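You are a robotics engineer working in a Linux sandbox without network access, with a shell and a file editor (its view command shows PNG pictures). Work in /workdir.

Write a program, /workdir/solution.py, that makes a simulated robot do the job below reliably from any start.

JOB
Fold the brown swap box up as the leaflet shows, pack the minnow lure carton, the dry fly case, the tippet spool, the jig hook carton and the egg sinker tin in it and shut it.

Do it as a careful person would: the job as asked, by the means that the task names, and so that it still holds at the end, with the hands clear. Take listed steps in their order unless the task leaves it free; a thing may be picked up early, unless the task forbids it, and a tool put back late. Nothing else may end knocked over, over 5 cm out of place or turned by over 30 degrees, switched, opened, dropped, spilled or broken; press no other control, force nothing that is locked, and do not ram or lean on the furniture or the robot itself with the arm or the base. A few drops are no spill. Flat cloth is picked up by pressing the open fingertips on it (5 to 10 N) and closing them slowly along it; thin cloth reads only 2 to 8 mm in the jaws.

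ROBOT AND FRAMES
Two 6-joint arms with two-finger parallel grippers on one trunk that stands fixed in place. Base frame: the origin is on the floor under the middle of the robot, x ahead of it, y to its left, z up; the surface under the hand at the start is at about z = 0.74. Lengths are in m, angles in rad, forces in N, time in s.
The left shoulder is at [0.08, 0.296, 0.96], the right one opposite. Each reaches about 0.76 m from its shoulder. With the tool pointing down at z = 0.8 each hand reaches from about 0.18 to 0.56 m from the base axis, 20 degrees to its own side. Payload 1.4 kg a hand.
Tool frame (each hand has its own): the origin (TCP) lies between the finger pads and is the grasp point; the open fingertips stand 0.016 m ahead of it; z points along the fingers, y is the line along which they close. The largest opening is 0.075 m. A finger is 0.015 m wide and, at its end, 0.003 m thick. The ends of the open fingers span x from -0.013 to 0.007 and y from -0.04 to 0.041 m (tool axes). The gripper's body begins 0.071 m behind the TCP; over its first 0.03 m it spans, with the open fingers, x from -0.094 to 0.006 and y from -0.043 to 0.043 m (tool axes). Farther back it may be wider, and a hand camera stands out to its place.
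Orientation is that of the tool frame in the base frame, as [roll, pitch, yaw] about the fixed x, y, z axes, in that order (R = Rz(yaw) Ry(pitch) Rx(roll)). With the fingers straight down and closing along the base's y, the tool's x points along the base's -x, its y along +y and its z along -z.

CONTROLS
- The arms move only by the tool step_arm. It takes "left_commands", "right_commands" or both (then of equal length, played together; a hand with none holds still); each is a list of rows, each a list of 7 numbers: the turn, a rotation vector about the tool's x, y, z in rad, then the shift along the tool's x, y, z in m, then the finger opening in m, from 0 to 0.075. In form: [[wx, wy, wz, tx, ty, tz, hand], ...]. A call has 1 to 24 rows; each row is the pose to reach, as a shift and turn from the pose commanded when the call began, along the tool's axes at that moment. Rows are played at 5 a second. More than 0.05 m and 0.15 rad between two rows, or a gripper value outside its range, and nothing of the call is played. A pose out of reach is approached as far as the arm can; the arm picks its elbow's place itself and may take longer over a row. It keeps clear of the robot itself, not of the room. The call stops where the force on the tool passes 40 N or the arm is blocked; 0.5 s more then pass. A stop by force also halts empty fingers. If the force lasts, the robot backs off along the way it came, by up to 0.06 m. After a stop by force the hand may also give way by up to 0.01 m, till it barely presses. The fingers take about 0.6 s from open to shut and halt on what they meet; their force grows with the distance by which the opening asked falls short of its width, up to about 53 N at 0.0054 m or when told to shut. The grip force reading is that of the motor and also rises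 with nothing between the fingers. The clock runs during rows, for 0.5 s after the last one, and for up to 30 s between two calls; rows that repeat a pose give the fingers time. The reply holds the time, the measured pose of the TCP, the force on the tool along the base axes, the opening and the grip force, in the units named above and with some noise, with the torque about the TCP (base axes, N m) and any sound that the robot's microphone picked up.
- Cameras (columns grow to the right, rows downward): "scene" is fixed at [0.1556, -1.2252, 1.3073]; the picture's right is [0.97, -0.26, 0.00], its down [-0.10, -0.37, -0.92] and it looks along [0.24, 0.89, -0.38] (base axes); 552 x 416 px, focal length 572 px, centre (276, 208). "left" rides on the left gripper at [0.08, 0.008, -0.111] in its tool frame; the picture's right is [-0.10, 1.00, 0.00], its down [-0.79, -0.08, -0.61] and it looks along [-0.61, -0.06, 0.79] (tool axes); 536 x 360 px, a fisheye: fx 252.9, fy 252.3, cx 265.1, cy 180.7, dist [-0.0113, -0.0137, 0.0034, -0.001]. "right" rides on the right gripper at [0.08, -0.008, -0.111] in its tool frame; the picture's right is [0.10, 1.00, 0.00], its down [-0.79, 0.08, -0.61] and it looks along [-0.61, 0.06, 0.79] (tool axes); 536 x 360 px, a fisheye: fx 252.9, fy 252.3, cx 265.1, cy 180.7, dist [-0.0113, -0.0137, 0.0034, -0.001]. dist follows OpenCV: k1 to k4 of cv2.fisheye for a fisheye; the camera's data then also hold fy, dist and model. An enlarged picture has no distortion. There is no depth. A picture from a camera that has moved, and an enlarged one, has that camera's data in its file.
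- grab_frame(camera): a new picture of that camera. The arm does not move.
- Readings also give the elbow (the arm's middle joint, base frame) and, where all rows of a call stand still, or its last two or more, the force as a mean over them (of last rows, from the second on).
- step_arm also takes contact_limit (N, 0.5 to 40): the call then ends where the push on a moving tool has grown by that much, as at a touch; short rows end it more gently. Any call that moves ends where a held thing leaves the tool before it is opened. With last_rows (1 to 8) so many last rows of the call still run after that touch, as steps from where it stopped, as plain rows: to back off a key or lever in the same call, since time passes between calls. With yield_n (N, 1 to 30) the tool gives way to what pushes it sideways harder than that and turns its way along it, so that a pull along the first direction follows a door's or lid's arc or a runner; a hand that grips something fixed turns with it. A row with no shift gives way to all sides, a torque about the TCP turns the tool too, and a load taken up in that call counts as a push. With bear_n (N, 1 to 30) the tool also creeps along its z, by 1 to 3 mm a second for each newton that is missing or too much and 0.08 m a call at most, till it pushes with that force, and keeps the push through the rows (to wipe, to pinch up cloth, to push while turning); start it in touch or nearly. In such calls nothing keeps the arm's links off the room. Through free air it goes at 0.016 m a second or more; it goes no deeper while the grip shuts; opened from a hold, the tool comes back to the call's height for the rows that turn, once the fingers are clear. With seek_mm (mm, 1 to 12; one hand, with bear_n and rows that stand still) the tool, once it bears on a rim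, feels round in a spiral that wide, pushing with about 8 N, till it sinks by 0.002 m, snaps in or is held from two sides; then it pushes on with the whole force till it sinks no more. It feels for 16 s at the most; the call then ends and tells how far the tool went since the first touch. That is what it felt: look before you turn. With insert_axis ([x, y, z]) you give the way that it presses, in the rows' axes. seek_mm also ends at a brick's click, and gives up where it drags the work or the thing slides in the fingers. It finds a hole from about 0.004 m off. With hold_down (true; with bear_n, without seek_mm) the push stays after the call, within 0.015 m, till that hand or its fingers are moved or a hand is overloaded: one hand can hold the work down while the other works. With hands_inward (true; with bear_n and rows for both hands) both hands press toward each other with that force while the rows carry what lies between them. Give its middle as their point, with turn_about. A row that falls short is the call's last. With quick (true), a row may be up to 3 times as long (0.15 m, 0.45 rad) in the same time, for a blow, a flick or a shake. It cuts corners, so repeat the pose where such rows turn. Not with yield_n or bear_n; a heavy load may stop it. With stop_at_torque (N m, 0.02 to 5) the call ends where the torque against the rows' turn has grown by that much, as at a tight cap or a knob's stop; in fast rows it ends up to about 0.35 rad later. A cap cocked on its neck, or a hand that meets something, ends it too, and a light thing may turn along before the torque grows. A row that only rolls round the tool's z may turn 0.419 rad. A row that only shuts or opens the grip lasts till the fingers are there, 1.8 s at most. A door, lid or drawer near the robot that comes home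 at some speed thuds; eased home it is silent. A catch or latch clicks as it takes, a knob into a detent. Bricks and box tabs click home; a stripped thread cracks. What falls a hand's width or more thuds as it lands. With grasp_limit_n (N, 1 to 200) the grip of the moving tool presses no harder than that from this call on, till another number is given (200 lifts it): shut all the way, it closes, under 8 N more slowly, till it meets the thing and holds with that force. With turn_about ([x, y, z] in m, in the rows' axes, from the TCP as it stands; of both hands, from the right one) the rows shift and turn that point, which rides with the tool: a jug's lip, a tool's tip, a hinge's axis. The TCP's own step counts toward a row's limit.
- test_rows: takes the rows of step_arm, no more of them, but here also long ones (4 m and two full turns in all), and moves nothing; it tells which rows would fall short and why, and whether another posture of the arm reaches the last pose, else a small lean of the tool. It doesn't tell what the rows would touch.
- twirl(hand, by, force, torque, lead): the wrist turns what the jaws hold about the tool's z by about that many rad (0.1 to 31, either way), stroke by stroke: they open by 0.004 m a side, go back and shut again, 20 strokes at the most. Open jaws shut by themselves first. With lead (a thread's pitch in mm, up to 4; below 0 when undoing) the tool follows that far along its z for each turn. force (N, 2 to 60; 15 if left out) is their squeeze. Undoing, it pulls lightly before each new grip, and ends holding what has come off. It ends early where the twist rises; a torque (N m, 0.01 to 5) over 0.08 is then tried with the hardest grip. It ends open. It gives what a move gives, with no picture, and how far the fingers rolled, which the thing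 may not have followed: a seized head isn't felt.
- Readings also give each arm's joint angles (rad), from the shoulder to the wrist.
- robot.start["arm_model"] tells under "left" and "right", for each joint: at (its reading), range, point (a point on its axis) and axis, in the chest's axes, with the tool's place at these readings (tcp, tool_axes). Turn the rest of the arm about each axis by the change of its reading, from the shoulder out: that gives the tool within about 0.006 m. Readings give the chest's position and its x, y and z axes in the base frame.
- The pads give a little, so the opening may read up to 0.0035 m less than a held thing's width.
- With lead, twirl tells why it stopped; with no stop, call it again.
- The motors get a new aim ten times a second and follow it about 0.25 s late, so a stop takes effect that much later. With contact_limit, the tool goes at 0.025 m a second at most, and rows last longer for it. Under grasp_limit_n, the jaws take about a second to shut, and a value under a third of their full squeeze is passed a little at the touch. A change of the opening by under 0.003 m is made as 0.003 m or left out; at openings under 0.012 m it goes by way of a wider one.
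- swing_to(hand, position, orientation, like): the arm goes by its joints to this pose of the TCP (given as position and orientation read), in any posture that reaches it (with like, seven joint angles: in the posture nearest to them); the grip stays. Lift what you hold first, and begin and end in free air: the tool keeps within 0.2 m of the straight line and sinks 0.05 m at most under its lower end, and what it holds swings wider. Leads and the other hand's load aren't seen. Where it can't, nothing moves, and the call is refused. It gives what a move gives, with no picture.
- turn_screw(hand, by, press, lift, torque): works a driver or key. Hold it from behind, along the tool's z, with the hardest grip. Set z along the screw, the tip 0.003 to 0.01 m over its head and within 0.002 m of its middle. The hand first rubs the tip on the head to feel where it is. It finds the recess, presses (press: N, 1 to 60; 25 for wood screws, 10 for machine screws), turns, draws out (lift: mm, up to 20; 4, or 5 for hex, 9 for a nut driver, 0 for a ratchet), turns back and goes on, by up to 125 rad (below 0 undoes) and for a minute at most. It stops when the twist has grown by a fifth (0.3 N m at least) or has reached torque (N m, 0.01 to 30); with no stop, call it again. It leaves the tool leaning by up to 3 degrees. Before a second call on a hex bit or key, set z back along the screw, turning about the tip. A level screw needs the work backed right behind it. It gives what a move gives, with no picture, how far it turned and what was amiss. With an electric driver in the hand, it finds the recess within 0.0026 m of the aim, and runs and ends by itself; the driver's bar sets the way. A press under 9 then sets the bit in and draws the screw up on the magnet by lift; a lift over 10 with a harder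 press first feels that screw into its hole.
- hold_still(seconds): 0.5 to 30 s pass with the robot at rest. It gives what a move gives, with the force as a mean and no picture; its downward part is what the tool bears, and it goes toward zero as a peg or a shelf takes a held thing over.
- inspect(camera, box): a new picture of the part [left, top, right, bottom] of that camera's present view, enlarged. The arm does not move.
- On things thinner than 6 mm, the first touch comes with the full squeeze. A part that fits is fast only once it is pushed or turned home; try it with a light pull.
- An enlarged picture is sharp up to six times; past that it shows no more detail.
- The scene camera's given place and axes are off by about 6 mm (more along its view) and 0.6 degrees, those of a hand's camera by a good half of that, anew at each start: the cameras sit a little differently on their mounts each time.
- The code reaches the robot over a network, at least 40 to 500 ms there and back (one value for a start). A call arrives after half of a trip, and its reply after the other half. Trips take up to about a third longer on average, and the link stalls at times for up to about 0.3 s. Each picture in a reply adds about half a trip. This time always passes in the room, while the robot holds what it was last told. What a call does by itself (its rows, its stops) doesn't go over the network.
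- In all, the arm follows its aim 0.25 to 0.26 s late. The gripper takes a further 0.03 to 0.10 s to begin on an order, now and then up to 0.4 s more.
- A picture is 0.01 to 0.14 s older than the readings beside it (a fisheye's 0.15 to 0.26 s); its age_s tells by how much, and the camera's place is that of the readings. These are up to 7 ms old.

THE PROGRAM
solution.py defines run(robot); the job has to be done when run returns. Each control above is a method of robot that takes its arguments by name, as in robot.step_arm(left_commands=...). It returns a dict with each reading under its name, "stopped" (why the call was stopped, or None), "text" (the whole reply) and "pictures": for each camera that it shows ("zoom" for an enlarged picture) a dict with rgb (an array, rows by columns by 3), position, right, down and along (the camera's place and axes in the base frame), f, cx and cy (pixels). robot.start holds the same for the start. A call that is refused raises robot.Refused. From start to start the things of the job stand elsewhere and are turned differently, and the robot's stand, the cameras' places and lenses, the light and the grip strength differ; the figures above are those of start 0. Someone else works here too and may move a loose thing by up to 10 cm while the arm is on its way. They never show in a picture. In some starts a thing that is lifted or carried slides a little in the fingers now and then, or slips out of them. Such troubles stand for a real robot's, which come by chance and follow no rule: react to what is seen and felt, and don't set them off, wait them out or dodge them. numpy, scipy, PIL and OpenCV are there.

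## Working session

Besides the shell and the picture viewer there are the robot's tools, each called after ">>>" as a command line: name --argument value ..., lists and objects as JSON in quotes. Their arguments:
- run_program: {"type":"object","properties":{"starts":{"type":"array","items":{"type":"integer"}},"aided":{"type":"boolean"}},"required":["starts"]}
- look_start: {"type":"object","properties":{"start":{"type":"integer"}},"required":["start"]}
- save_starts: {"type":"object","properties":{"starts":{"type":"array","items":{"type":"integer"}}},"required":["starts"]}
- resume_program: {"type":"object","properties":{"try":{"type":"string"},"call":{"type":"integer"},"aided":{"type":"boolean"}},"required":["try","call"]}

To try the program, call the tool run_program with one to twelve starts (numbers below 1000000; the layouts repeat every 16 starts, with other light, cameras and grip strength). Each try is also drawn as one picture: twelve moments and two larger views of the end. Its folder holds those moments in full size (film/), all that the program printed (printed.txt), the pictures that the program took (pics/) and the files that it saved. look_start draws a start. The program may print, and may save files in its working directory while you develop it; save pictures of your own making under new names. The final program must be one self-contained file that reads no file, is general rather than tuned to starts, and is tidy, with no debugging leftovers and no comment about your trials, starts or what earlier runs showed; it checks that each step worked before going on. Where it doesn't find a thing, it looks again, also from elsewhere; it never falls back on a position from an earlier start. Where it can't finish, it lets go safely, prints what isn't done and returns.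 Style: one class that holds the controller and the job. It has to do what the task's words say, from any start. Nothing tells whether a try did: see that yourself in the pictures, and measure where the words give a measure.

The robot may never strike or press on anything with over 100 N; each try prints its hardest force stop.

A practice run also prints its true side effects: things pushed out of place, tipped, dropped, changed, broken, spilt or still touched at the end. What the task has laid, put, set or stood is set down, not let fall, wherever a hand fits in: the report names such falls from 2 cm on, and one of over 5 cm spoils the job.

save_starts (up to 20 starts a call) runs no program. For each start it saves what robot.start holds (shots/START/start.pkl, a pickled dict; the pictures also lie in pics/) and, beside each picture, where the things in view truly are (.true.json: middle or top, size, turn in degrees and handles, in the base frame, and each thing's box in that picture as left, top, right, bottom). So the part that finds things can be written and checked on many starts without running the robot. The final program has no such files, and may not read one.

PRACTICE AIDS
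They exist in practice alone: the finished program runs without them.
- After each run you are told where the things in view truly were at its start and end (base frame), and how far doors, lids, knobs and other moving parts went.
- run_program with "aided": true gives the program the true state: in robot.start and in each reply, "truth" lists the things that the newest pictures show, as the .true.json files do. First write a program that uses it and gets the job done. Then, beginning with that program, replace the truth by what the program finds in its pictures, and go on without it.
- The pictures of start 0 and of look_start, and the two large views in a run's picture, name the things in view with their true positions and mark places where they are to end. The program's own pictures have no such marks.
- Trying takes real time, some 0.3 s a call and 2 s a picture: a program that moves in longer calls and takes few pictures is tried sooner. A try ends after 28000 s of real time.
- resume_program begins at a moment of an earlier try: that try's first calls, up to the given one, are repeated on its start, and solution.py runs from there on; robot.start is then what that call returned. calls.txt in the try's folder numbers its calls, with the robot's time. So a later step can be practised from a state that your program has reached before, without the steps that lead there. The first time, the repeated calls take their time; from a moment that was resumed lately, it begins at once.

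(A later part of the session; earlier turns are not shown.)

```bash
cd /workdir && sed -n '/===== fold_front/,$p' runs/078_start320005/log.txt | cut -c1-220 | head -230
```

```text
===== fold_front
  look 0403 0.91 285/315 253/274  d 5 1 0 at 404 -144 -0 
  look 0413 0.93 236/257 291/309  d -1 -0 -1 at 403 -144 -1 
# 416 under left t 683.6 tip [  1.9 154.7  19.3] miss [ 2.1  6.  -1.9] [ 1.1 -0.1  0.8] F [-5.2  4.   2.2] gap 0.0 grip 38.4
# 418 upright left t 690.6 tip [-0.2 80.7 51.1] miss [-0.1  1.5 -0.4] [0.4 0.2 0.5] F [-4.2  5.9  2.1] gap 0.0 grip 38.4
  look 0422 0.93 lead 25  d -1 0 -0 at 402 -144 -1 front 44/?
TROUBLE forced high roll
  look 0426 0.92 284/304 229/252  d 0 -0 0 at 402 -144 -1 
  > 429 [-1. 86. 77.] miss [-1.  3. -8.] ff [-0. -2.  0.] gap 0.0 38.2
  > 430 [-1. 73. 85.] miss [-1. -4.  0.] ff [-0.3 -2.9  0.6] gap 0.0 39.2
  > 431 [-1. 67. 88.] miss [-1. -4.  5.] ff [-0.3 -3.2 -0. ] gap 0.0019 0.0
  > 432 [-2. 61. 84.] miss [-2. -2.  3.] ff [-0.1 -3.8 -2. ] gap 0.0132 1.5
  > 433 [-1. 59. 73.] miss [-1.  1. -4.] ff [ 0.1 -3.1 -3.2] gap 0.0252 1.1
  > 434 [-2. 52. 74.] miss [-1. -1.  1.] ff [ 0.1 -2.2 -3.4] gap 0.0401 0.1
  > 435 [-2. 40. 83.] miss [-2. -7. 15.] ff [ 0.3 -1.4 -4.3] gap 0.0582 0.1
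  > 436 [-2. 38. 80.] miss [-2. -6. 19.] ff [-0. -2. -6.] gap 0.0546 0.1
  > 437 [-2. 47. 69.] miss [-2. -2. 16.] ff [ 0.7 -4.  -8.4] gap 0.0399 0.0
  look 0443 0.82 lead 10  d 1 -1 -0 at 403 -145 -1 front 90/? inner 127/?
  look 0447 0.78 253/296 222/308  d -0 -2 0 at 403 -147 -1 
  > 449 [-9. 43. 22.] miss [ -9.  -4. -13.] ff [-0.1 -4.  -6.5] gap 0.0391 0.0
  > 450 [-11.  45.  21.] miss [-11.  -2. -14.] ff [ 0.1 -2.1 -3.5] gap 0.0391 0.1
  > 451 [-8. 46. 21.] miss [ -7.  -0. -14.] ff [ 0.5 -0.4 -0.7] gap 0.0391 0.1
  > 452 [-3. 48. 24.] miss [ -3.   1. -11.] ff [0.6 0.9 1.9] gap 0.0391 0.1
  > 453 [ 3. 47. 34.] miss [ 3. -0. -1.] ff [0.5 1.8 4. ] gap 0.0391 0.1
  > 454 [ 3. 47. 34.] miss [ 3. -0. -1.] ff [0.2 2.  4.4] gap 0.0391 0.1
  > 455 [ 2. 47. 34.] miss [ 3. -0. -1.] ff [-0.1  2.2  4.8] gap 0.0391 0.1
  > 456 [-11.  45.  19.] miss [-10.  -2. -16.] ff [-0.1 -4.  -6.5] gap 0.0391 0.0
  > 457 [-8. 42. 20.] miss [ -8.  -5. -14.] ff [ 0.3 -4.  -4.5] gap 0.0391 0.0
  > 458 [-6. 44. 20.] miss [ -6.  -3. -15.] ff [-0.1 -4.  -6.5] gap 0.0391 0.0
  > 459 [-7. 43. 20.] miss [ -7.  -4. -15.] ff [-0.1 -4.  -4.5] gap 0.0391 0.1
  > 460 [-7. 43. 20.] miss [ -7.  -4. -15.] ff [-0.1 -4.  -6.5] gap 0.0391 0.1
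  > 461 [-7. 45. 18.] miss [ -7.  -4. -13.] ff [-0. -4. -5.] gap 0.0361 0.1
  > 462 [-0. 41. 24.] miss [ -0. -11.  -3.] ff [ 0.2 -3.  -2. ] gap 0.0332 0.0
  > 463 [ 3. 42. 28.] miss [  3. -12.   5.] ff [ 0.1 -2.  -0.3] gap 0.03 0.0
# 464 down left t 752.3 tip [-3.3 66.3  1.7] miss [-3.2 -2.1 -2.3] [-0.4  0.4 -0.1] F [-3.4  2.6 12.3] gap 0.03 grip 0.0
# 465 squeeze left t 754.5 tip [-3.2 70.1  2.8] miss [-3.2 -7.8 -1.2] [-1.1 -0.1 -0.3] F [-4.6  4.6  8. ] gap 0.0 grip 38.8
  look 0472 0.83 lead 4  d -0 2 0 at 402 -146 -1 front 89/? inner 127/?
  look 0476 0.82 lead 8  d 1 2 -0 at 404 -143 -1 front 55/? inner 130/?
  look 0480 0.69 252/323 203/339  d -1 -1 1 at 403 -145 -0 
  > 482 [-12.  42.  20.] miss [-11.  -5. -15.] ff [-0.  -4.  -6.5] gap 0.0389 0.2
  > 483 [-11.  43.  20.] miss [-10.  -4. -15.] ff [ 0.3 -1.8 -3.2] gap 0.0389 0.1
  > 484 [-5. 46. 23.] miss [ -5.  -1. -12.] ff [ 0.6  0.2 -0. ] gap 0.0391 0.1
  > 485 [-2. 47. 27.] miss [-1. -0. -8.] ff [0.5 1.4 2.5] gap 0.0391 0.1
  > 486 [ 1. 46. 32.] miss [ 2. -1. -3.] ff [0.3 2.2 4.1] gap 0.0391 0.0
  > 487 [ 1. 47. 34.] miss [ 1. -0. -1.] ff [0.  2.7 4.9] gap 0.0391 0.0
  > 488 [ 1. 46. 35.] miss [ 1. -1. -0.] ff [-0.1  2.9  5.3] gap 0.0391 0.0
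  > 489 [-7. 46. 21.] miss [ -7.  -1. -14.] ff [-0.  -4.  -6.5] gap 0.0389 0.0
  > 490 [-6. 45. 23.] miss [ -6.  -1. -12.] ff [ 0.1 -4.  -4.7] gap 0.0391 0.0
  > 491 [-7. 46. 21.] miss [ -7.  -1. -14.] ff [-0.  -4.  -6.5] gap 0.0389 0.0
  > 492 [-6. 43. 22.] miss [ -6.  -4. -12.] ff [ 0.1 -4.  -4.6] gap 0.0391 0.0
  > 493 [-7. 45. 20.] miss [ -6.  -2. -14.] ff [-0.  -4.  -6.5] gap 0.0389 0.0
  > 494 [-9. 45. 17.] miss [ -8.  -4. -13.] ff [ 0.  -4.  -5.1] gap 0.0359 0.1
  > 495 [-1. 42. 25.] miss [ -1. -10.  -2.] ff [ 0.3 -3.  -2.1] gap 0.033 0.1
  > 496 [ 2. 44. 27.] miss [  3. -11.   3.] ff [ 0.3 -2.  -0.5] gap 0.0298 0.2
# 497 down left t 816.0 tip [-3.8 72.6  2. ] miss [-3.6  4.1 -2. ] [ 0.7  1.1 -0. ] F [-2.9  4.8 13.3] gap 0.0298 grip 0.0
# 498 squeeze left t 818.2 tip [-1.4 71.1  3.5] miss [-1.3 -6.9 -0.5] [-1.3 -0.2  0. ] F [-3.2  3.3  8.3] gap 0.0 grip 39.3
  look 0505 0.86 lead 4  d -1 -1 -0 at 402 -146 -1 front 40/? inner 27/?
  look 0509 0.85 lead 5  d 1 4 0 at 403 -142 -1 front 34/? inner -37/?
  look 0513 0.82 264/300 188/260  d 0 -1 0 at 403 -144 -0 
  > 516 [-1. 77. 81.] miss [-1. -6.  6.] ff [-0. -2.  0.] gap 0.0 38.5
  > 517 [-2. 73. 76.] miss [-2. -5.  1.] ff [ 0.1 -2.5 -0.8] gap 0.0 38.8
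  > 518 [-4. 69. 73.] miss [-3. -5. -1.] ff [ 0.2 -2.5 -1.4] gap 0.0021 0.1
  > 519 [-4. 68. 66.] miss [-4. -1. -6.] ff [ 0.3 -2.1 -2.2] gap 0.0109 0.0
  > 520 [-3. 68. 61.] miss [-3.  4. -9.] ff [ 0.3 -0.6 -1.9] gap 0.0208 0.0
  > 521 [-3. 63. 58.] miss [-3.  3. -8.] ff [ 0.2  0.3 -1.4] gap 0.0325 0.1
  > 522 [-2. 61. 54.] miss [-2.  6. -8.] ff [ 0.2  1.5 -0.9] gap 0.0475 0.0
  > 523 [-10.  66.  32.] miss [-10.  15. -24.] ff [-0. -2. -6.] gap 0.0443 0.0
  > 524 [-5. 41. 47.] miss [-4. -7. -6.] ff [-0.  -4.  -2.8] gap 0.0414 0.1
  > 525 [-13.  51.  26.] miss [-13.   4. -20.] ff [-0. -4. -6.] gap 0.0414 0.0
  > 526 [-2. 38. 37.] miss [-2. -7. -4.] ff [ 0.4 -4.  -3.5] gap 0.0414 0.0
  > 527 [-8. 45. 20.] miss [ -8.  -2. -14.] ff [-0.  -4.  -6.5] gap 0.0384 0.0
  > 528 [-7. 44. 18.] miss [ -7.  -5. -12.] ff [ 0.2 -4.  -5.1] gap 0.0355 0.1
  > 529 [-1. 42. 26.] miss [ -1. -10.  -0.] ff [ 0.3 -3.  -2.2] gap 0.0323 0.1
  > 530 [ 1. 45. 25.] miss [  2. -10.   2.] ff [ 0.4 -2.  -0.8] gap 0.0283 0.1
# 531 down left t 884.1 tip [-4.9 74.8  2.2] miss [-4.7  6.3 -1.8] [0.8 1.1 0.1] F [-4.   5.6 13.5] gap 0.0283 grip 0.0
# 532 squeeze left t 886.3 tip [-3.6 71.6  2.9] miss [-3.5 -6.4 -1.1] [-1.1 -0.  -0.2] F [-3.1  3.4  7.7] gap 0.0 grip 38.2
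  look 0539 0.82 lead 10  d 0 -4 -0 at 403 -148 -1 front 41/? inner 28/?
  remark arrange -0.036 [  0.388  -0.192 -30.   ]
# 541 TEXT ["right hand out of reach, approached as far as the arm can: row 18 (row 18: the arm would meet the robot's body; short by 0.016 m and 0.052 rad)"]
  remark sync right True
  remark arrange 0.015 [ 0.41  -0.099  0.   ]
  look 0550 0.72 286/372 196/312  d -5 -2 -0 at 405 -100 -0 
  remark arrange -0.046 [  0.388  -0.193 -30.   ]
# 557 TEXT ["right hand out of reach, approached as far as the arm can: row 17 (row 17: the arm would meet the robot's body; short by 0.011 m and 0.035 rad)"]
  remark sync right True
  remark TROUBLE RuntimeError('the left hand has no room to work')
  look 0566 0.78 lead 23  d -5 0 -0 at 383 -192 -30 front 42/? inner 28/?
  look 0574 0.81 453/538 316/414  d 3 2 -0 at 386 -191 -30 
  remark arrange -0.041 [  0.386  -0.191 -30.31 ]
  remark arrange 0.015 [ 0.41  -0.099  0.   ]
  look 0589 0.70 338/426 229/366  d 0 -7 -2 at 410 -106 -2 
  remark arrange -0.036 [  0.388  -0.192 -30.   ]
# 597 TEXT ["right hand out of reach, approached as far as the arm can: row 17 (row 17: the arm would meet the robot's body; short by 0.009 m and 0.035 rad)"]
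  remark sync right True
  remark TROUBLE RuntimeError('the left hand has no room to work')
  look 0606 0.76 lead 26  d -5 -3 -0 at 384 -194 -30 front 42/? inner 28/?
  look 0614 0.79 444/538 315/420  d 3 2 -0 at 387 -193 -30 
  remark arrange -0.04 [  0.41   -0.142 -10.   ]
  remark arrange 0.015 [  0.41   -0.142 -10.   ]
  look 0630 0.71 369/498 202/373  d -1 -9 -1 at 409 -151 -11 
  remark arrange -0.037 [  0.388  -0.192 -30.   ]
# 638 TEXT ["right hand out of reach, approached as far as the arm can: row 13 (row 13: the arm would meet the robot's body; short by 0.008 m and 0.035 rad)"]
  remark sync right True
  remark TROUBLE RuntimeError('the left hand has no room to work')
GAVE UP
```

```bash
cd /workdir && cat src/c_fold.py
```

```text
    # ------------------------------------------------------------------ holding and shifting

    def crease(self, name, along=0.0, **angles):
        """A point on a crease, its axis, and where its panel points when flat and when folded square;
        the other creases stand as they are, or at the angles given."""
        panel = PANELS[name]
        R, t = panel_frames([math.radians(angles.get(key, self.angle(key))) for key in NAMES])[panel.parent]
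        point, R = self.world(R @ (panel.pivot + along * np.abs(panel.axis)) + t, R)
        axis, up = R @ panel.axis, R[:, 2]
        crease = SimpleNamespace(point=point, axis=axis, out=np.cross(up, axis), up=up)
        crease.radial = lambda angle: cos(angle) * crease.out + sin(angle) * up
        crease.onward = lambda angle: cos(angle) * up - sin(angle) * crease.out
        return crease

    def facing(self, R):
        """Tool axes of the box frame in the base frame."""
        return self.box_frame()[1] @ R

    def press(self, hand, spot, turns, force, gap=0.0):
        """Come down on a spot of the box and bear on it."""
        def paths():
            for R in turns:
                yield [pose(self.world(spot) + rise * UP, self.facing(R), gap, -push * UP)
                       for rise, push in ((0.075, 0), (0.012, 0), (0, 1), (0, 1), (0, force))]

        poses = self.approach(hand, paths)
        self.move(hand, *poses[:2])
        self.move(hand, *poses[2:4], step=0.004)
        if not any(self.move(hand, pose(poses[4].p, force=-share * force * UP)) for share in (1, 0.9, 0.75)):
            raise RuntimeError("the %s hand cannot bear on the box" % hand)

    def hold(self, hand):
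        """Pin the base to the table with the shut fingertips, from the hand's own side, unless they pin it."""
        way, y, force = (-1, 0.05, 28) if hand == "left" else (1, -0.045, 20)
        if not self.arms[hand].wrench.any():
            self.withdraw(*HANDS)
            self.press(hand, (0, y, 0.001), [lean(way * heading, tilt, way * roll) for heading, tilt, roll in (
                (80, 35, 80), (70, 35, 45), (65, 36, 20), (60, 40, 0), (65, 46, 20))], force)

    def lift_off(self, hand, gap=None):
        """Stop pushing, open the fingers if asked to, and rise."""
        self.move(hand, pose())
        if gap:
            self.move(hand, pose(gap=min(OPEN, max(gap, self.arms[hand].gap + 0.01))), pose())
        self.move(hand, pose(self.tool(hand)[0] + 0.06 * UP))

    def withdraw(self, *hands):
        """Take hands off the box and out of the way."""
        for hand in hands:
            arm = self.arms[hand]
            grips = arm.grip == 0 and arm.gap > 0.001
            if grips or arm.wrench.any():
                self.lift_off(hand, 0.03 if grips else None)
        for hand in hands:
            if np.linalg.norm(self.tool(hand)[0] - PARK[hand]) > 0.03:
                self.swing(hand, pose(PARK[hand], DOWN, 0))

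    def carried(self, hand, origin, turn, force=(0, 0, 0)):
        """The pose of a hand that the box follows, for the box to stand at another place."""
        (p, R), (here, facing) = self.aimed(hand), self.box_frame()
        return pose(origin + turn @ facing.T @ (p - here), turn @ facing.T @ R, force=force)

    def placed(self, x, y, yaw):
        self.x[[0, 1, 5]] = x, y, math.radians(yaw)
        self.loosen(0.006, 2)

    def drag(self, low, high):
        """Slide the blank, with two fingertips on its base, to between two distances from the robot, if need be."""
        goal = vec((low + high) / 2, self.home[1] - 0.003, self.x[2])
        for attempt in range(6):
            if low < self.x[0] < high and abs(self.x[1] - goal[1]) < 0.015 and abs(self.x[5]) < 0.09 + 0.03 * attempt:
                return
            self.withdraw("left")
            if self.arms["right"].wrench.any():
                self.lift_off("right")
            self.press("right", (0, -0.02, 0.002), [lean(0, tilt) for tilt in (5, 20, 35)], 12, 0.07)
            here, yaw = self.x[:3].copy(), math.degrees(self.x[5])
            push = 5 * unit(goal - here) - 12 * UP
            count = 2 + int(max(np.linalg.norm(goal - here) / 0.02, abs(yaw) / 5))
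            self.follow("right", [self.carried("right", here + (goal - here) * t, rz(yaw * (1 - t)), push)
                                  for t in (*np.linspace(0, 1, count)[1:], 1)], 16, UP)
            self.placed(*(here + self.tool("right")[0] - self.world((0, -0.02, 0)))[:2], yaw / 3)
            self.move("right", pose(self.tool("right")[0]))
            self.lift_off("right")
            self.look("right")
        raise RuntimeError("the blank does not slide")

    def grip_paths(self, spots, turns):
        for spot, R in itertools.product(spots, turns):
            yield [pose(self.world(spot) + rise * UP, self.facing(R), 0.034, -push * UP)
                   for rise, push in ((0.075, 0), (0.035, 0), (0, 0), (0, 18))]

    def grip(self, hand, paths, least):
        """Take an upright wall between the fingers and pin the box down with it."""
        for _ in range(3):
            poses = self.approach(hand, paths)
            self.move(hand, *poses[:2])
            self.reach(hand, poses[2], step=0.01, within=0.002)
            self.move(hand, pose(gap=0), pose(), pose())
            if self.arms[hand].gap > least:
                self.move(hand, pose(force=-18 * UP))
                return
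            self.lift_off(hand, 0.034)
        raise RuntimeError("the %s hand gets no hold on the box" % hand)

    def limits(self, yaw):
        """How far toward the leaflet (x) and toward the goods and their board (y) the box may stand at a yaw."""
        (x, y, z), (x0, y0, _) = (self.local(self.card_points()) @ rz(yaw).T).T, self.home
        edges = [self.goods[name][1] - thing.length / 2 if name in self.goods else y0 + 0.19
                 for name, thing in GOODS.items()]
        edge = min([edge for edge in edges if edge > y0 + 0.17], default=np.inf)
        return vec(x0 + 0.175 - (x - 0.6 * z).max(),
                   min(edge - 0.015 - max(0.115, y[z < 0.035].max()), y0 + 0.19 - y[z < 0.012].max()))

    def arrange(self, hand, yaws, **work):
        """Slide the tray, by the wall that a hand grips, to where the paths that are to follow have room to spare, at
        one of some yaws (the first is preferred), and pin it down again. Tells how much there is to spare."""
        arm, state, (x0, y0) = self.arms[hand], self.x.copy(), self.home[:2]
        here, q = vec(*state[:2], math.degrees(state[5])), arm.q
        usual, near = vec(0.41, min(y0 + 0.05, -0.1), yaws[0]), x0 - (0.115 if hand == "left" else 0.088)
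        places = {(min(max(x, near), far), front - y, yaw) for yaw, (far, front) in zip(yaws, map(self.limits, yaws))
                  for x in (0.335, 0.36, 0.385, 0.41, 0.435, 0.46) for y in (0, 0.025, 0.05, 0.08, 0.11) if far > near}
        costs = sorted((np.linalg.norm((place - usual) * (0.05, 0.05, 0.0002)), place) for place in places)
        clear = here[0] > near - 0.006 and here[1] < self.limits(here[2])[1] + 0.005
        if clear and min(yaws) - 5 < here[2] < max(yaws) + 5:
            costs.insert(0, (0, tuple(here)))
        best = (-np.inf, here)
        for cost, (x, y, yaw) in costs:
            if best[0] > 0.015 - cost:
                break
            held = self.carried(hand, vec(x, y, state[2]), rz(yaw))
            spare = self.best_fit(hand, [[held]])[0]
            arm.q, self.x[[0, 1, 5]] = self.solve(hand, held.p, held.R)[0], (x, y, math.radians(yaw))
            for worker, paths in work.items():
                if spare - cost > best[0]:
                    spare = min(spare, self.best_fit(worker, paths(), 0.015)[0])
            arm.q, self.x = q, state.copy()
            if spare - cost > best[0]:
                best = min(spare, 0.0151) - cost, vec(x, y, yaw)
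        self.remark("arrange", round(best[0], 3), best[1].round(3))
        if np.abs(best[1] - here).max() > 1e-6:
            way = [self.carried(hand, vec(x, y, state[2]), rz(yaw)) for x, y, yaw in np.linspace(here, best[1], 5)]
            self.move(hand, *way, pose(force=-18 * UP), step=0.008)
            self.placed(*best[1])
        return best[0]

    # ------------------------------------------------------------------ sides and ears

    def pinch(self, name, harder):
        """Raise a side a stage farther off the table: one finger stands on the base, the other grips the side's edge
        against it, and the hand rolls about the first."""
        inset, length, start = 0.026, 0.043, max(0.0, self.angle(name))
        dip, end, rest, squeeze = (-3.5, 26, 10, 17) if start < 4 else (-3, 44, 22, 14)

        def path(outer, along, weight, slant):
            def straddle(span, roll, force, gap=None, rise=0.0):
                R = axes(-crease.onward(roll), outer * crease.radial(roll))
                anchor = crease.point - inset * crease.out + rise * UP
                push = -force * (UP + max(slant, 0.006 * roll) * crease.out)
                return pose(anchor, R, gap or span, push, at=(0, -outer * span / 2, 0))

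            crease, span, bite = self.crease(name, along), inset + length * cos(start), length * sin(start)
            wide = min(OPEN, span + 0.008)
            poses = [straddle(wide, 0, 0, rise=0.045), straddle(wide, 0, 0, rise=0.012 + bite),
                     straddle(wide, dip, 0, rise=0.008), straddle(wide, dip, 1), straddle(wide, dip, weight),
                     straddle(span, dip, weight, span - 0.025)]
            for angle in np.linspace(start, end, 9)[1:]:
                x, z = inset + length * cos(angle), length * sin(angle) - CARD
                span = math.sqrt(x * x + z * z - bite * bite)
                roll = math.degrees(math.atan2(z, x) - math.atan2(bite, span))
                poses.append(straddle(span, roll, weight, span - 0.025))
            return [*poses, straddle(wide, 0.3 * roll, weight / 2),
                    straddle(wide, 0, 0, rise=0.002), straddle(wide, 0, 0, rise=0.055)]

        first, raised = 1 if name == "sideF" else -1, False
        poses = self.approach("right", lambda: (path(outer, along, *load) for load in ((27, 0), (24, 0.12), (21, 0.21))
                                                for along in (-0.055, -0.03) for outer in (first, -first)))
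        self.reach("right", *poses[1:3], step=0.01)
        self.move("right", poses[3], poses[3], step=0.003)
        anchored = self.move("right", poses[4], step=0.003)
        if anchored and self.move("right", *[poses[5]] * 6, step=0.003, grasp_limit_n=squeeze + harder):
            self.move("right", *poses[6:-3], step=0.003)
            self.probe("right", "pinch")
            raised = self.arms["right"].gap > poses[-4].gap + 0.012
            self.dwell(8 if raised else 0.5)
            self.move("right", *poses[-3:-1], step=0.004)
        self.move("right", poses[-1], grasp_limit_n=200)
        self.look("right", **{name: (0, rest if raised else start + 2, 34)})
        return raised

    def lift_side(self, name):
        """Pinch a side up till a finger gets under it: harder where its edge slips, softer where the blank does."""
        harder = 0
        for attempt in range(8):
            if self.angle(name) > 15.6 - 0.3 * attempt:
                return
            self.withdraw("left")
            place = self.x[0]
            raised = self.pinch(name, harder)
            harder = -2 if abs(self.x[0] - place) > 0.006 else 0 if raised else min(harder + 2.5, 5)
        raise RuntimeError("a side does not come off the table")

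    def touch(self, crease, R, angle, force=0.0, bite=0.011):
        """The pose in which the shut fingers bear on a side's outer face at an angle, pushing it on."""
        radial, onward = crease.radial(angle), crease.onward(angle)
        finger = R[:, 2] - crease.axis * (R[:, 2] @ crease.axis)
        share, finger = np.linalg.norm(finger), unit(finger)
        face, shape = np.cross(crease.axis, -finger), fingertip(bite) @ R.T
        if finger @ onward > 0:
            tip = crease.point + (0.043 - bite) * radial - (CARD / 2 + (shape[:4] @ onward).max()) * onward
            return pose(tip, R, 0, force * onward)
        edge = crease.point + 0.043 * radial - CARD / 2 * onward
        tip = edge + bite * share * finger - (shape[4:] @ face).max() * face
        tip[2] = max(tip[2], self.x[2] + 0.004)
        push = unit(onward + 2 * face)
        return pose(tip, R, 0, force * push / max(0.45, push @ onward))

    def side_turns(self, hand, crease):
        """Tool axes that lay the back of a finger against a side, leaning away from the other hand, best first."""
        way = -1 if hand == "left" else 1
        for heading, tilt, roll, sway in (
                (90, 30, 90, 15), (90, 30, 90, 5), (75, 30, 75, 5), (75, 30, 75, -5), (75, 42, 75, 0),
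                (60, 30, 60, -5), (72, 45, 0, 0), (64, 52, 0, 0), (55, 52, 0, 0)):
            yield rot(crease.axis * -math.radians(sway)) @ self.facing(lean(way * heading, tilt, way * roll))

    def overfold(self, name):
        """Push a side that stands off the table far past square, and keep it there till the crease has set."""
        def paths():
            crease, start = self.crease(name, -0.055), self.angle(name)
            for R in self.side_turns("right", crease):
                outside, done = self.touch(crease, R, start).p + 0.008 * crease.out, self.touch(crease, R, 70)
                sweep = [self.touch(crease, R, angle, np.interp(angle - start, (0, 20), (1.5, 6)),
                                    np.interp(angle, (70, 130), (0.014, 0.008)))
                         for angle in np.arange(start + 4, 136, 7)]
                yield [*[pose(outside + rise * UP, R, 0) for rise in (0.05, 0.01, 0)],
                       self.touch(crease, R, start, 1), *sweep, self.touch(crease, R, 146, 14, 0.008),
                       self.touch(crease, R, 130, 2, 0.008), self.touch(crease, R, 100), done, pose(done.p + 0.05 * UP)]

        poses = self.approach("right", paths)
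        self.move("right", *poses[:2])
        self.reach("right", poses[2], step=0.005, within=0.002)
        self.move("right", poses[3], step=0.003)
        if self.follow("right", poses[4:-5], 13, lost=0.02):
            self.move("right", poses[-5], step=0.003)
            self.dwell(20)
            self.probe("right", "overfold")
            self.move("right", *poses[-4:], step=0.008)
            for ear in ("fear", "bear"):
                self.expect(ear + name[-1], -6, 3)
            self.look("right", **{name: (0, 85, 92)})
        else:
            self.probe("right", "half")
            self.move("right", pose(self.tool("right")[0]), step=0.005)
            self.lift_off("right")
            self.look("right", **{name: (0, self.angle(name), 90)})

    def squaring_paths(self):
        """Ways for the left hand to push the far side a little past upright, clear of a raised front wall."""
        crease = self.crease("sideF", 0.05 if self.angle("front") < 30 else 0.02)
        start = min(self.angle("sideF"), 85) - 15
        for R in self.side_turns("left", crease):
            poses = [self.touch(crease, R, *stage) for stage in ((start, 0), (85, 1), (96, 2), (start, 0))]
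            above = pose(poses[0].p + 0.05 * UP, R, 0)
            yield [above, *poses, above]

    def square_side(self):
        """Nudge the far side, which sags outward as its ears are folded, upright again."""
        self.move("left", *self.approach("left", self.squaring_paths), step=0.007)
        self.nudged = True
        self.expect("sideF", 86, 3)
        self.look("left")

    def stand_blank(self, side):
        """Slide the blank to where the hands have room at its far side, clear of the leaflet, or at its near side."""
        x0, y0, _ = self.home
        far = max(x0 - 0.09, min(0.41 + 0.25 * min(0, y0 + 0.19), x0 + 0.025))
        self.drag(*((max(far - 0.03, x0 - 0.11), far) if side == "F" else (0.388, min(0.415, x0 + 0.055))))

    def fold_sides(self):
        """Learn the arms' errors on the flat blank, see where the goods are, and stand both sides up."""
        self.calibrate("right")
        if np.linalg.norm(self.x[:3] - self.home) < 0.03 and "left" not in self.calibrated:
            self.home = self.x[:3].copy()
        if self.home[0] > 0.43 and self.angle("sideN") < 15:
            self.drag(self.home[0] - 0.025, self.home[0] + 0.015)
            self.lift_side("sideN")
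        self.stand_blank("F")
        self.calibrate("left")
        self.locate(*GOODS)
        for k in "FN":
            for attempt in range(5):
                if self.angle("side" + k) > (78 if attempt else 70):
                    break
                self.stand_blank(k)
                self.lift_side("side" + k)
                self.hold("left")
                self.overfold("side" + k)
            else:
                raise RuntimeError("a side does not stay up")

    def fold_ear(self, hand, name):
        """Swing an ear in with the shut fingers, and past square so that it stays."""
        def path(heading, tilt, roll, sway):
            crease = self.crease(name, -0.005 * np.sign(PANELS[name].pivot[0]))
            inward, start = unit(crease.up * (1, 1, 0)), min(self.angle(name), 60) - 18

            def against(angle, force=0.0, off=0.0, rise=0.0):
                radial, onward = crease.radial(angle), crease.onward(angle)
                R = rot(np.cross(inward, UP) * math.radians(sway) * cos(angle)) @ self.facing(lean(heading, tilt, roll))
                shape = fingertip(0.023 / -R[2, 2]) @ R.T
                weights = np.exp((shape @ onward - (shape @ onward).max()) / 0.003)
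                radius = np.interp(angle, (50, 115), (0.044, 0.031)) - weights @ shape @ radial / weights.sum()
                tip = crease.point + radius * radial + rise * UP - (CARD / 2 + off + (shape @ onward).max()) * onward
                return pose(tip, R, 0, force * onward)

            return [*[against(start, 0, 0.008, rise) for rise in (0.06, 0.02, 0)],
                    *[against(angle, 1.2) for angle in np.linspace(start, 152 + 2 * attempt, 13)],
                    *[against(angle) for angle in (118, 94, 70)], against(70, rise=0.07)]

        way, side = -1 if hand == "left" else 1, "side" + name[-1]
        turns = [(85, 30, 85, 12), (80, 30, 80, 6), (75, 35, 75, 0), (65, 35, 65, 0)]
        if side == "sideN":
            turns += [(55, 30, 55, 0)]
        else:
            turns += [(75, 35, 0, 0), (72, 45, 0, 0), (66, 52, 0, 0), (55, 52, 0, 0)]
        for attempt in range(5):
            if self.angle(name) > (88 if name.startswith("bear") else 81) - 2 * attempt:
                return
            self.stand_blank(name[-1])
            self.hold(OTHER[hand])
            poses = self.approach(hand, lambda: (path(way * heading, tilt, way * roll, sway)
                                                 for heading, tilt, roll, sway in turns))
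            self.move(hand, *poses[:2])
            self.move(hand, *poses[2:-4], step=0.006)
            self.dwell(20)
            self.probe(hand, "ear")
            self.move(hand, *poses[-4:], step=0.01)
            self.expect(side, self.angle(side) - 3, 4)
            self.look(hand, **{name: (-20, 89, 100)})
        raise RuntimeError("an ear does not stay in")

    def fold_ears(self):
        """Swing the four ears in, each hand those at its own end."""
        for hand, name in (("right", "bearN"), ("right", "bearF"), ("left", "fearF")):
            self.fold_ear(hand, name)
        self.hold("right")
        if not self.nudged and self.best_fit("left", self.squaring_paths())[0] > 0:
            self.square_side()
        self.fold_ear("left", "fearN")

    # ------------------------------------------------------------------ the front wall

    def on_panel(self, name, point, **angles):
        """Where a point of the flat blank comes to lie, and its panel's normal, if some creases had other angles."""
        R, t = panel_frames([math.radians(angles.get(key, self.angle(key))) for key in NAMES])[name]
        point, R = self.world(R @ point + t, R)
        return point, R[:, 2]

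    def side_grips(self, tilts=(36, 30, 20, 10)):
        """Ways for the right hand to grip the near side, leaning away from the front wall."""
        return self.grip_paths([(-0.1015, -0.025, 0.0135)], [lean(90, tilt, 90) for tilt in tilts])

    def grip_side(self):
        self.withdraw("left")
        self.lift_off("right", 0.034)
        self.grip("right", self.side_grips, 0.001)
        self.expect("sideN", 90, 1)

    def make_room(self, paths):
        """Hold the tray by its near side where the left hand has room for some paths. If the right hand is in their
        way everywhere, it first slides the tray to where it can take a grip that leans farther off."""
        if self.arms["right"].gap < 0.001 or not self.arms["right"].wrench.any():
            self.grip_side()
        if self.best_fit("left", paths())[0] < 0.002 or self.x[0] < self.home[0] - 0.094:
            self.withdraw("left")
            if self.arrange("right", YAWS, left=paths) < -0.002:
                self.arrange("right", YAWS, right=lambda: self.side_grips([36]))
                self.grip_side()
                self.arrange("right", YAWS, left=paths)

    def under_front(self, R, angle, radius, force=0.0, ahead=0.0):
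        """The pose in which the shut fingers lift the front wall from outside."""
        crease = self.crease("front")
        tip = crease.point + radius * crease.radial(angle) - 0.002 * crease.onward(angle) + ahead * crease.out
        return pose(tip, R, 0, force * crease.onward(angle))

    def lifting_paths(self):
        """Ways to get a finger under the front wall and swing it up."""
        span = 0.075 if self.angle("top") + self.angle("inner") < 45 else 0.038
        for pitch in (0, 10, 20, 30):
            R = self.facing(rx(-40) @ ry(-pitch) @ DOWN)
            sweep = [(angle, min(span, np.interp(angle, (18, 60), (0.075, 0.05))), 0.5 + angle / 40)
                     for angle in range(25, 96, 10)]
            stages = (38, 0.155), (19, 0.124), (18, span - 0.005), *sweep, (60, 0.06), (60, 0.07, 0, 0.05)
            yield [self.under_front(R, *stage) for stage in stages]

    def raise_front(self):
        """Lift the blank by its near side, get a finger under the front wall and raise it."""
        poses = self.approach("left", self.lifting_paths)
        spot, R = self.aimed("right")
        self.move("left", *poses[:2])
        self.move("right", pose(), pose(spot + 0.04 * UP, rot(self.crease("front").axis * 0.12) @ R), step=0.01)
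        self.move("left", poses[2], step=0.01)
        self.probe("left", "under")
        self.move("right", pose(spot, R), pose(force=-20 * UP), step=0.008)
        self.move("left", *poses[3:-2], step=0.005)
        self.probe("left", "upright")
        self.move("left", *poses[-2:], step=0.012)
        self.relax(2, "top", "inner")
        self.look("left", front=(0, 44, 60))

    def roll_paths(self):
        """Ways to stand the front wall up and turn its upper part over the ears, between the fingers."""
        def over(bend):
            top = np.interp(bend, (0, 20, 105, 150, 180), (0, 10, 95, 97, 80))
            spot = vec(0, np.interp(bend, (50, 100), (0.155, 0.16)), 0)
            tip, normal = self.on_panel("inner", spot, front=90, top=top, inner=bend - top)
            tilt, ahead = np.interp(bend, (0, 70, 90, 130, 170), (40, 35, 28, 18, 0)), self.box_frame()[1][:, 1]
            span = np.interp(bend, (60, 80), (0.094, 0.083)) - self.local(tip)[1]
            gap = np.interp(bend, (15, 60), (0, 1)) * span / cos(tilt)
            down = np.interp(bend, (100, 120, 150), (6, 7, 3))
            inward = np.interp(bend, (60, 80, 120, 150), (0, 4, 4, 1))
            force = np.interp(bend, (0, 30), (2, 6)) * normal if bend < 65 else -down * UP - inward * ahead
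            return pose(tip, self.facing(rx(-tilt) @ ry(-pitch) @ DOWN), gap, force, finger=-1)

        def sprung(angle, back=0.0, force=0.0):
            held, turn = over(bent), rot(crease.axis * math.radians(angle - 90))
            tip = crease.point + turn @ (held.p - back * held.R[:, 2] - crease.point)
            return pose(tip, turn @ held.R, held.gap + 0.012 * (force == 0), force * crease.onward(angle), finger=-1)

        crease, start = self.crease("front"), min(self.angle("front"), 80)
        bent = np.clip(self.angle("top") + self.angle("inner") - 25, 60, 110)
        for pitch in (0, 10, 20, 25, 30, 38):
            R = self.facing(rx(-40) @ ry(-pitch) @ DOWN)
            if self.angle("top") + self.angle("inner") < 55:
                bends, poses = range(0, 141, 10), [self.under_front(R, start, 0.075, ahead=0.045)]
                poses += [self.under_front(R, angle, radius, force) for angle, radius, force in (
                    (start, 0.06, 0), (start / 2 + 45, 0.052, 1.5), (95, 0.05, 2.9), (86, 0.05, 0.5), (86, 0.074, 0.5))]
            else:
                bends, poses = np.maximum(range(0, 141, 10), bent), [sprung(start, 0.06), sprung(start)]
                poses += [sprung(angle, force=5) for angle in np.linspace(start, 90, 4)]
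            locking = [pose(self.world((0, 0.078, 0.004)), self.facing(rx(tilt) @ ry(-pitch) @ DOWN), 0.01)
                       for tilt in (0, 6)]
            yield [*poses, *map(over, bends), *locking]

    def roll_front(self):
        """Turn the front wall's upper part over the ears, and lock it. A hand that stays too high rests on the edge
        of the unbent wall, and is taken away before it slips off."""
        poses, ahead = self.approach("left", self.roll_paths), self.box_frame()[1][:, 1]
        self.move("left", *poses[:6], step=0.006)
        self.follow("left", poses[6:13])
        for part, lag in ((poses[13:15], 0.008), (poses[15:17], 0.012), (poses[17:-2], 0.021)):
            self.follow("left", part, limit=14, guided=ahead)
            if self.miss("left")[2] > lag:
                break
        else:
            self.lock_front(poses[-2].R)
        self.lift_off("left", 0.03)

    def lock_front(self, R):
        """Slide the fingers down both walls to the base, squeeze the walls together there and rock the hand,
        which works the inner one down, till its tabs click."""
        across, foot, gap = self.box_frame()[1][:, 0], self.world((0, 0.083, 0.004)), 0.029
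        for tilt in (3, 6, 6, 8, 4, 8, 6, 8, 4, 8, 6, 8):
            self.move("left", pose(gap=gap), *[pose(foot, R, gap, -13 * UP, finger=1)] * 3, step=0.003)
            self.probe("left", "down")
            spot, rocked = self.world((0, 0.078, 0.004)), rot(across * math.radians(tilt)) @ R
            self.move("left", *[pose(spot, R, 0, -8 * UP)] * 4, *[pose(spot, rocked, 0, -8 * UP)] * 3)
            self.probe("left", "squeeze")
            if self.clicked or self.arms["left"].gap < 0.005:
                break
            gap = 0.018 if self.arms["left"].gap < 0.012 else 0.029
        self.move("left", pose(R=R))

    def fold_front(self):
        """Raise the front wall and turn it over the ears, till the inner wall's tabs click into their slots."""
        self.clicked = self.clicked and self.angle("front") > 30
        for _ in range(6):
            if self.clicked:
                break
            if self.angle("sideF") < 79 or not self.nudged:
                self.make_room(self.squaring_paths)
                self.square_side()
            if self.angle("front") < 30:
                self.make_room(self.lifting_paths)
                self.raise_front()
                continue
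            self.make_room(self.roll_paths)
            self.roll_front()
            if not self.clicked:
                self.expect("top", 52, 1)
                self.relax(5, "sideF")
                self.look("left", front=(10, 55, 92), inner=(-50, 65, 130))
        if not self.clicked:
            raise RuntimeError("the front wall does not lock")
        for name, angle in dict(front=90, top=81, inner=98, fearF=90, fearN=90, sideF=89.5, sideN=89.5).items():
            self.expect(name, angle, 0.5)
        self.withdraw("right")
        self.press("left", (0, 0.078, 0.045), [lean(-45, tilt, -80) for tilt in (10, 25, 40)], 22)
        self.lift_off("left")
```

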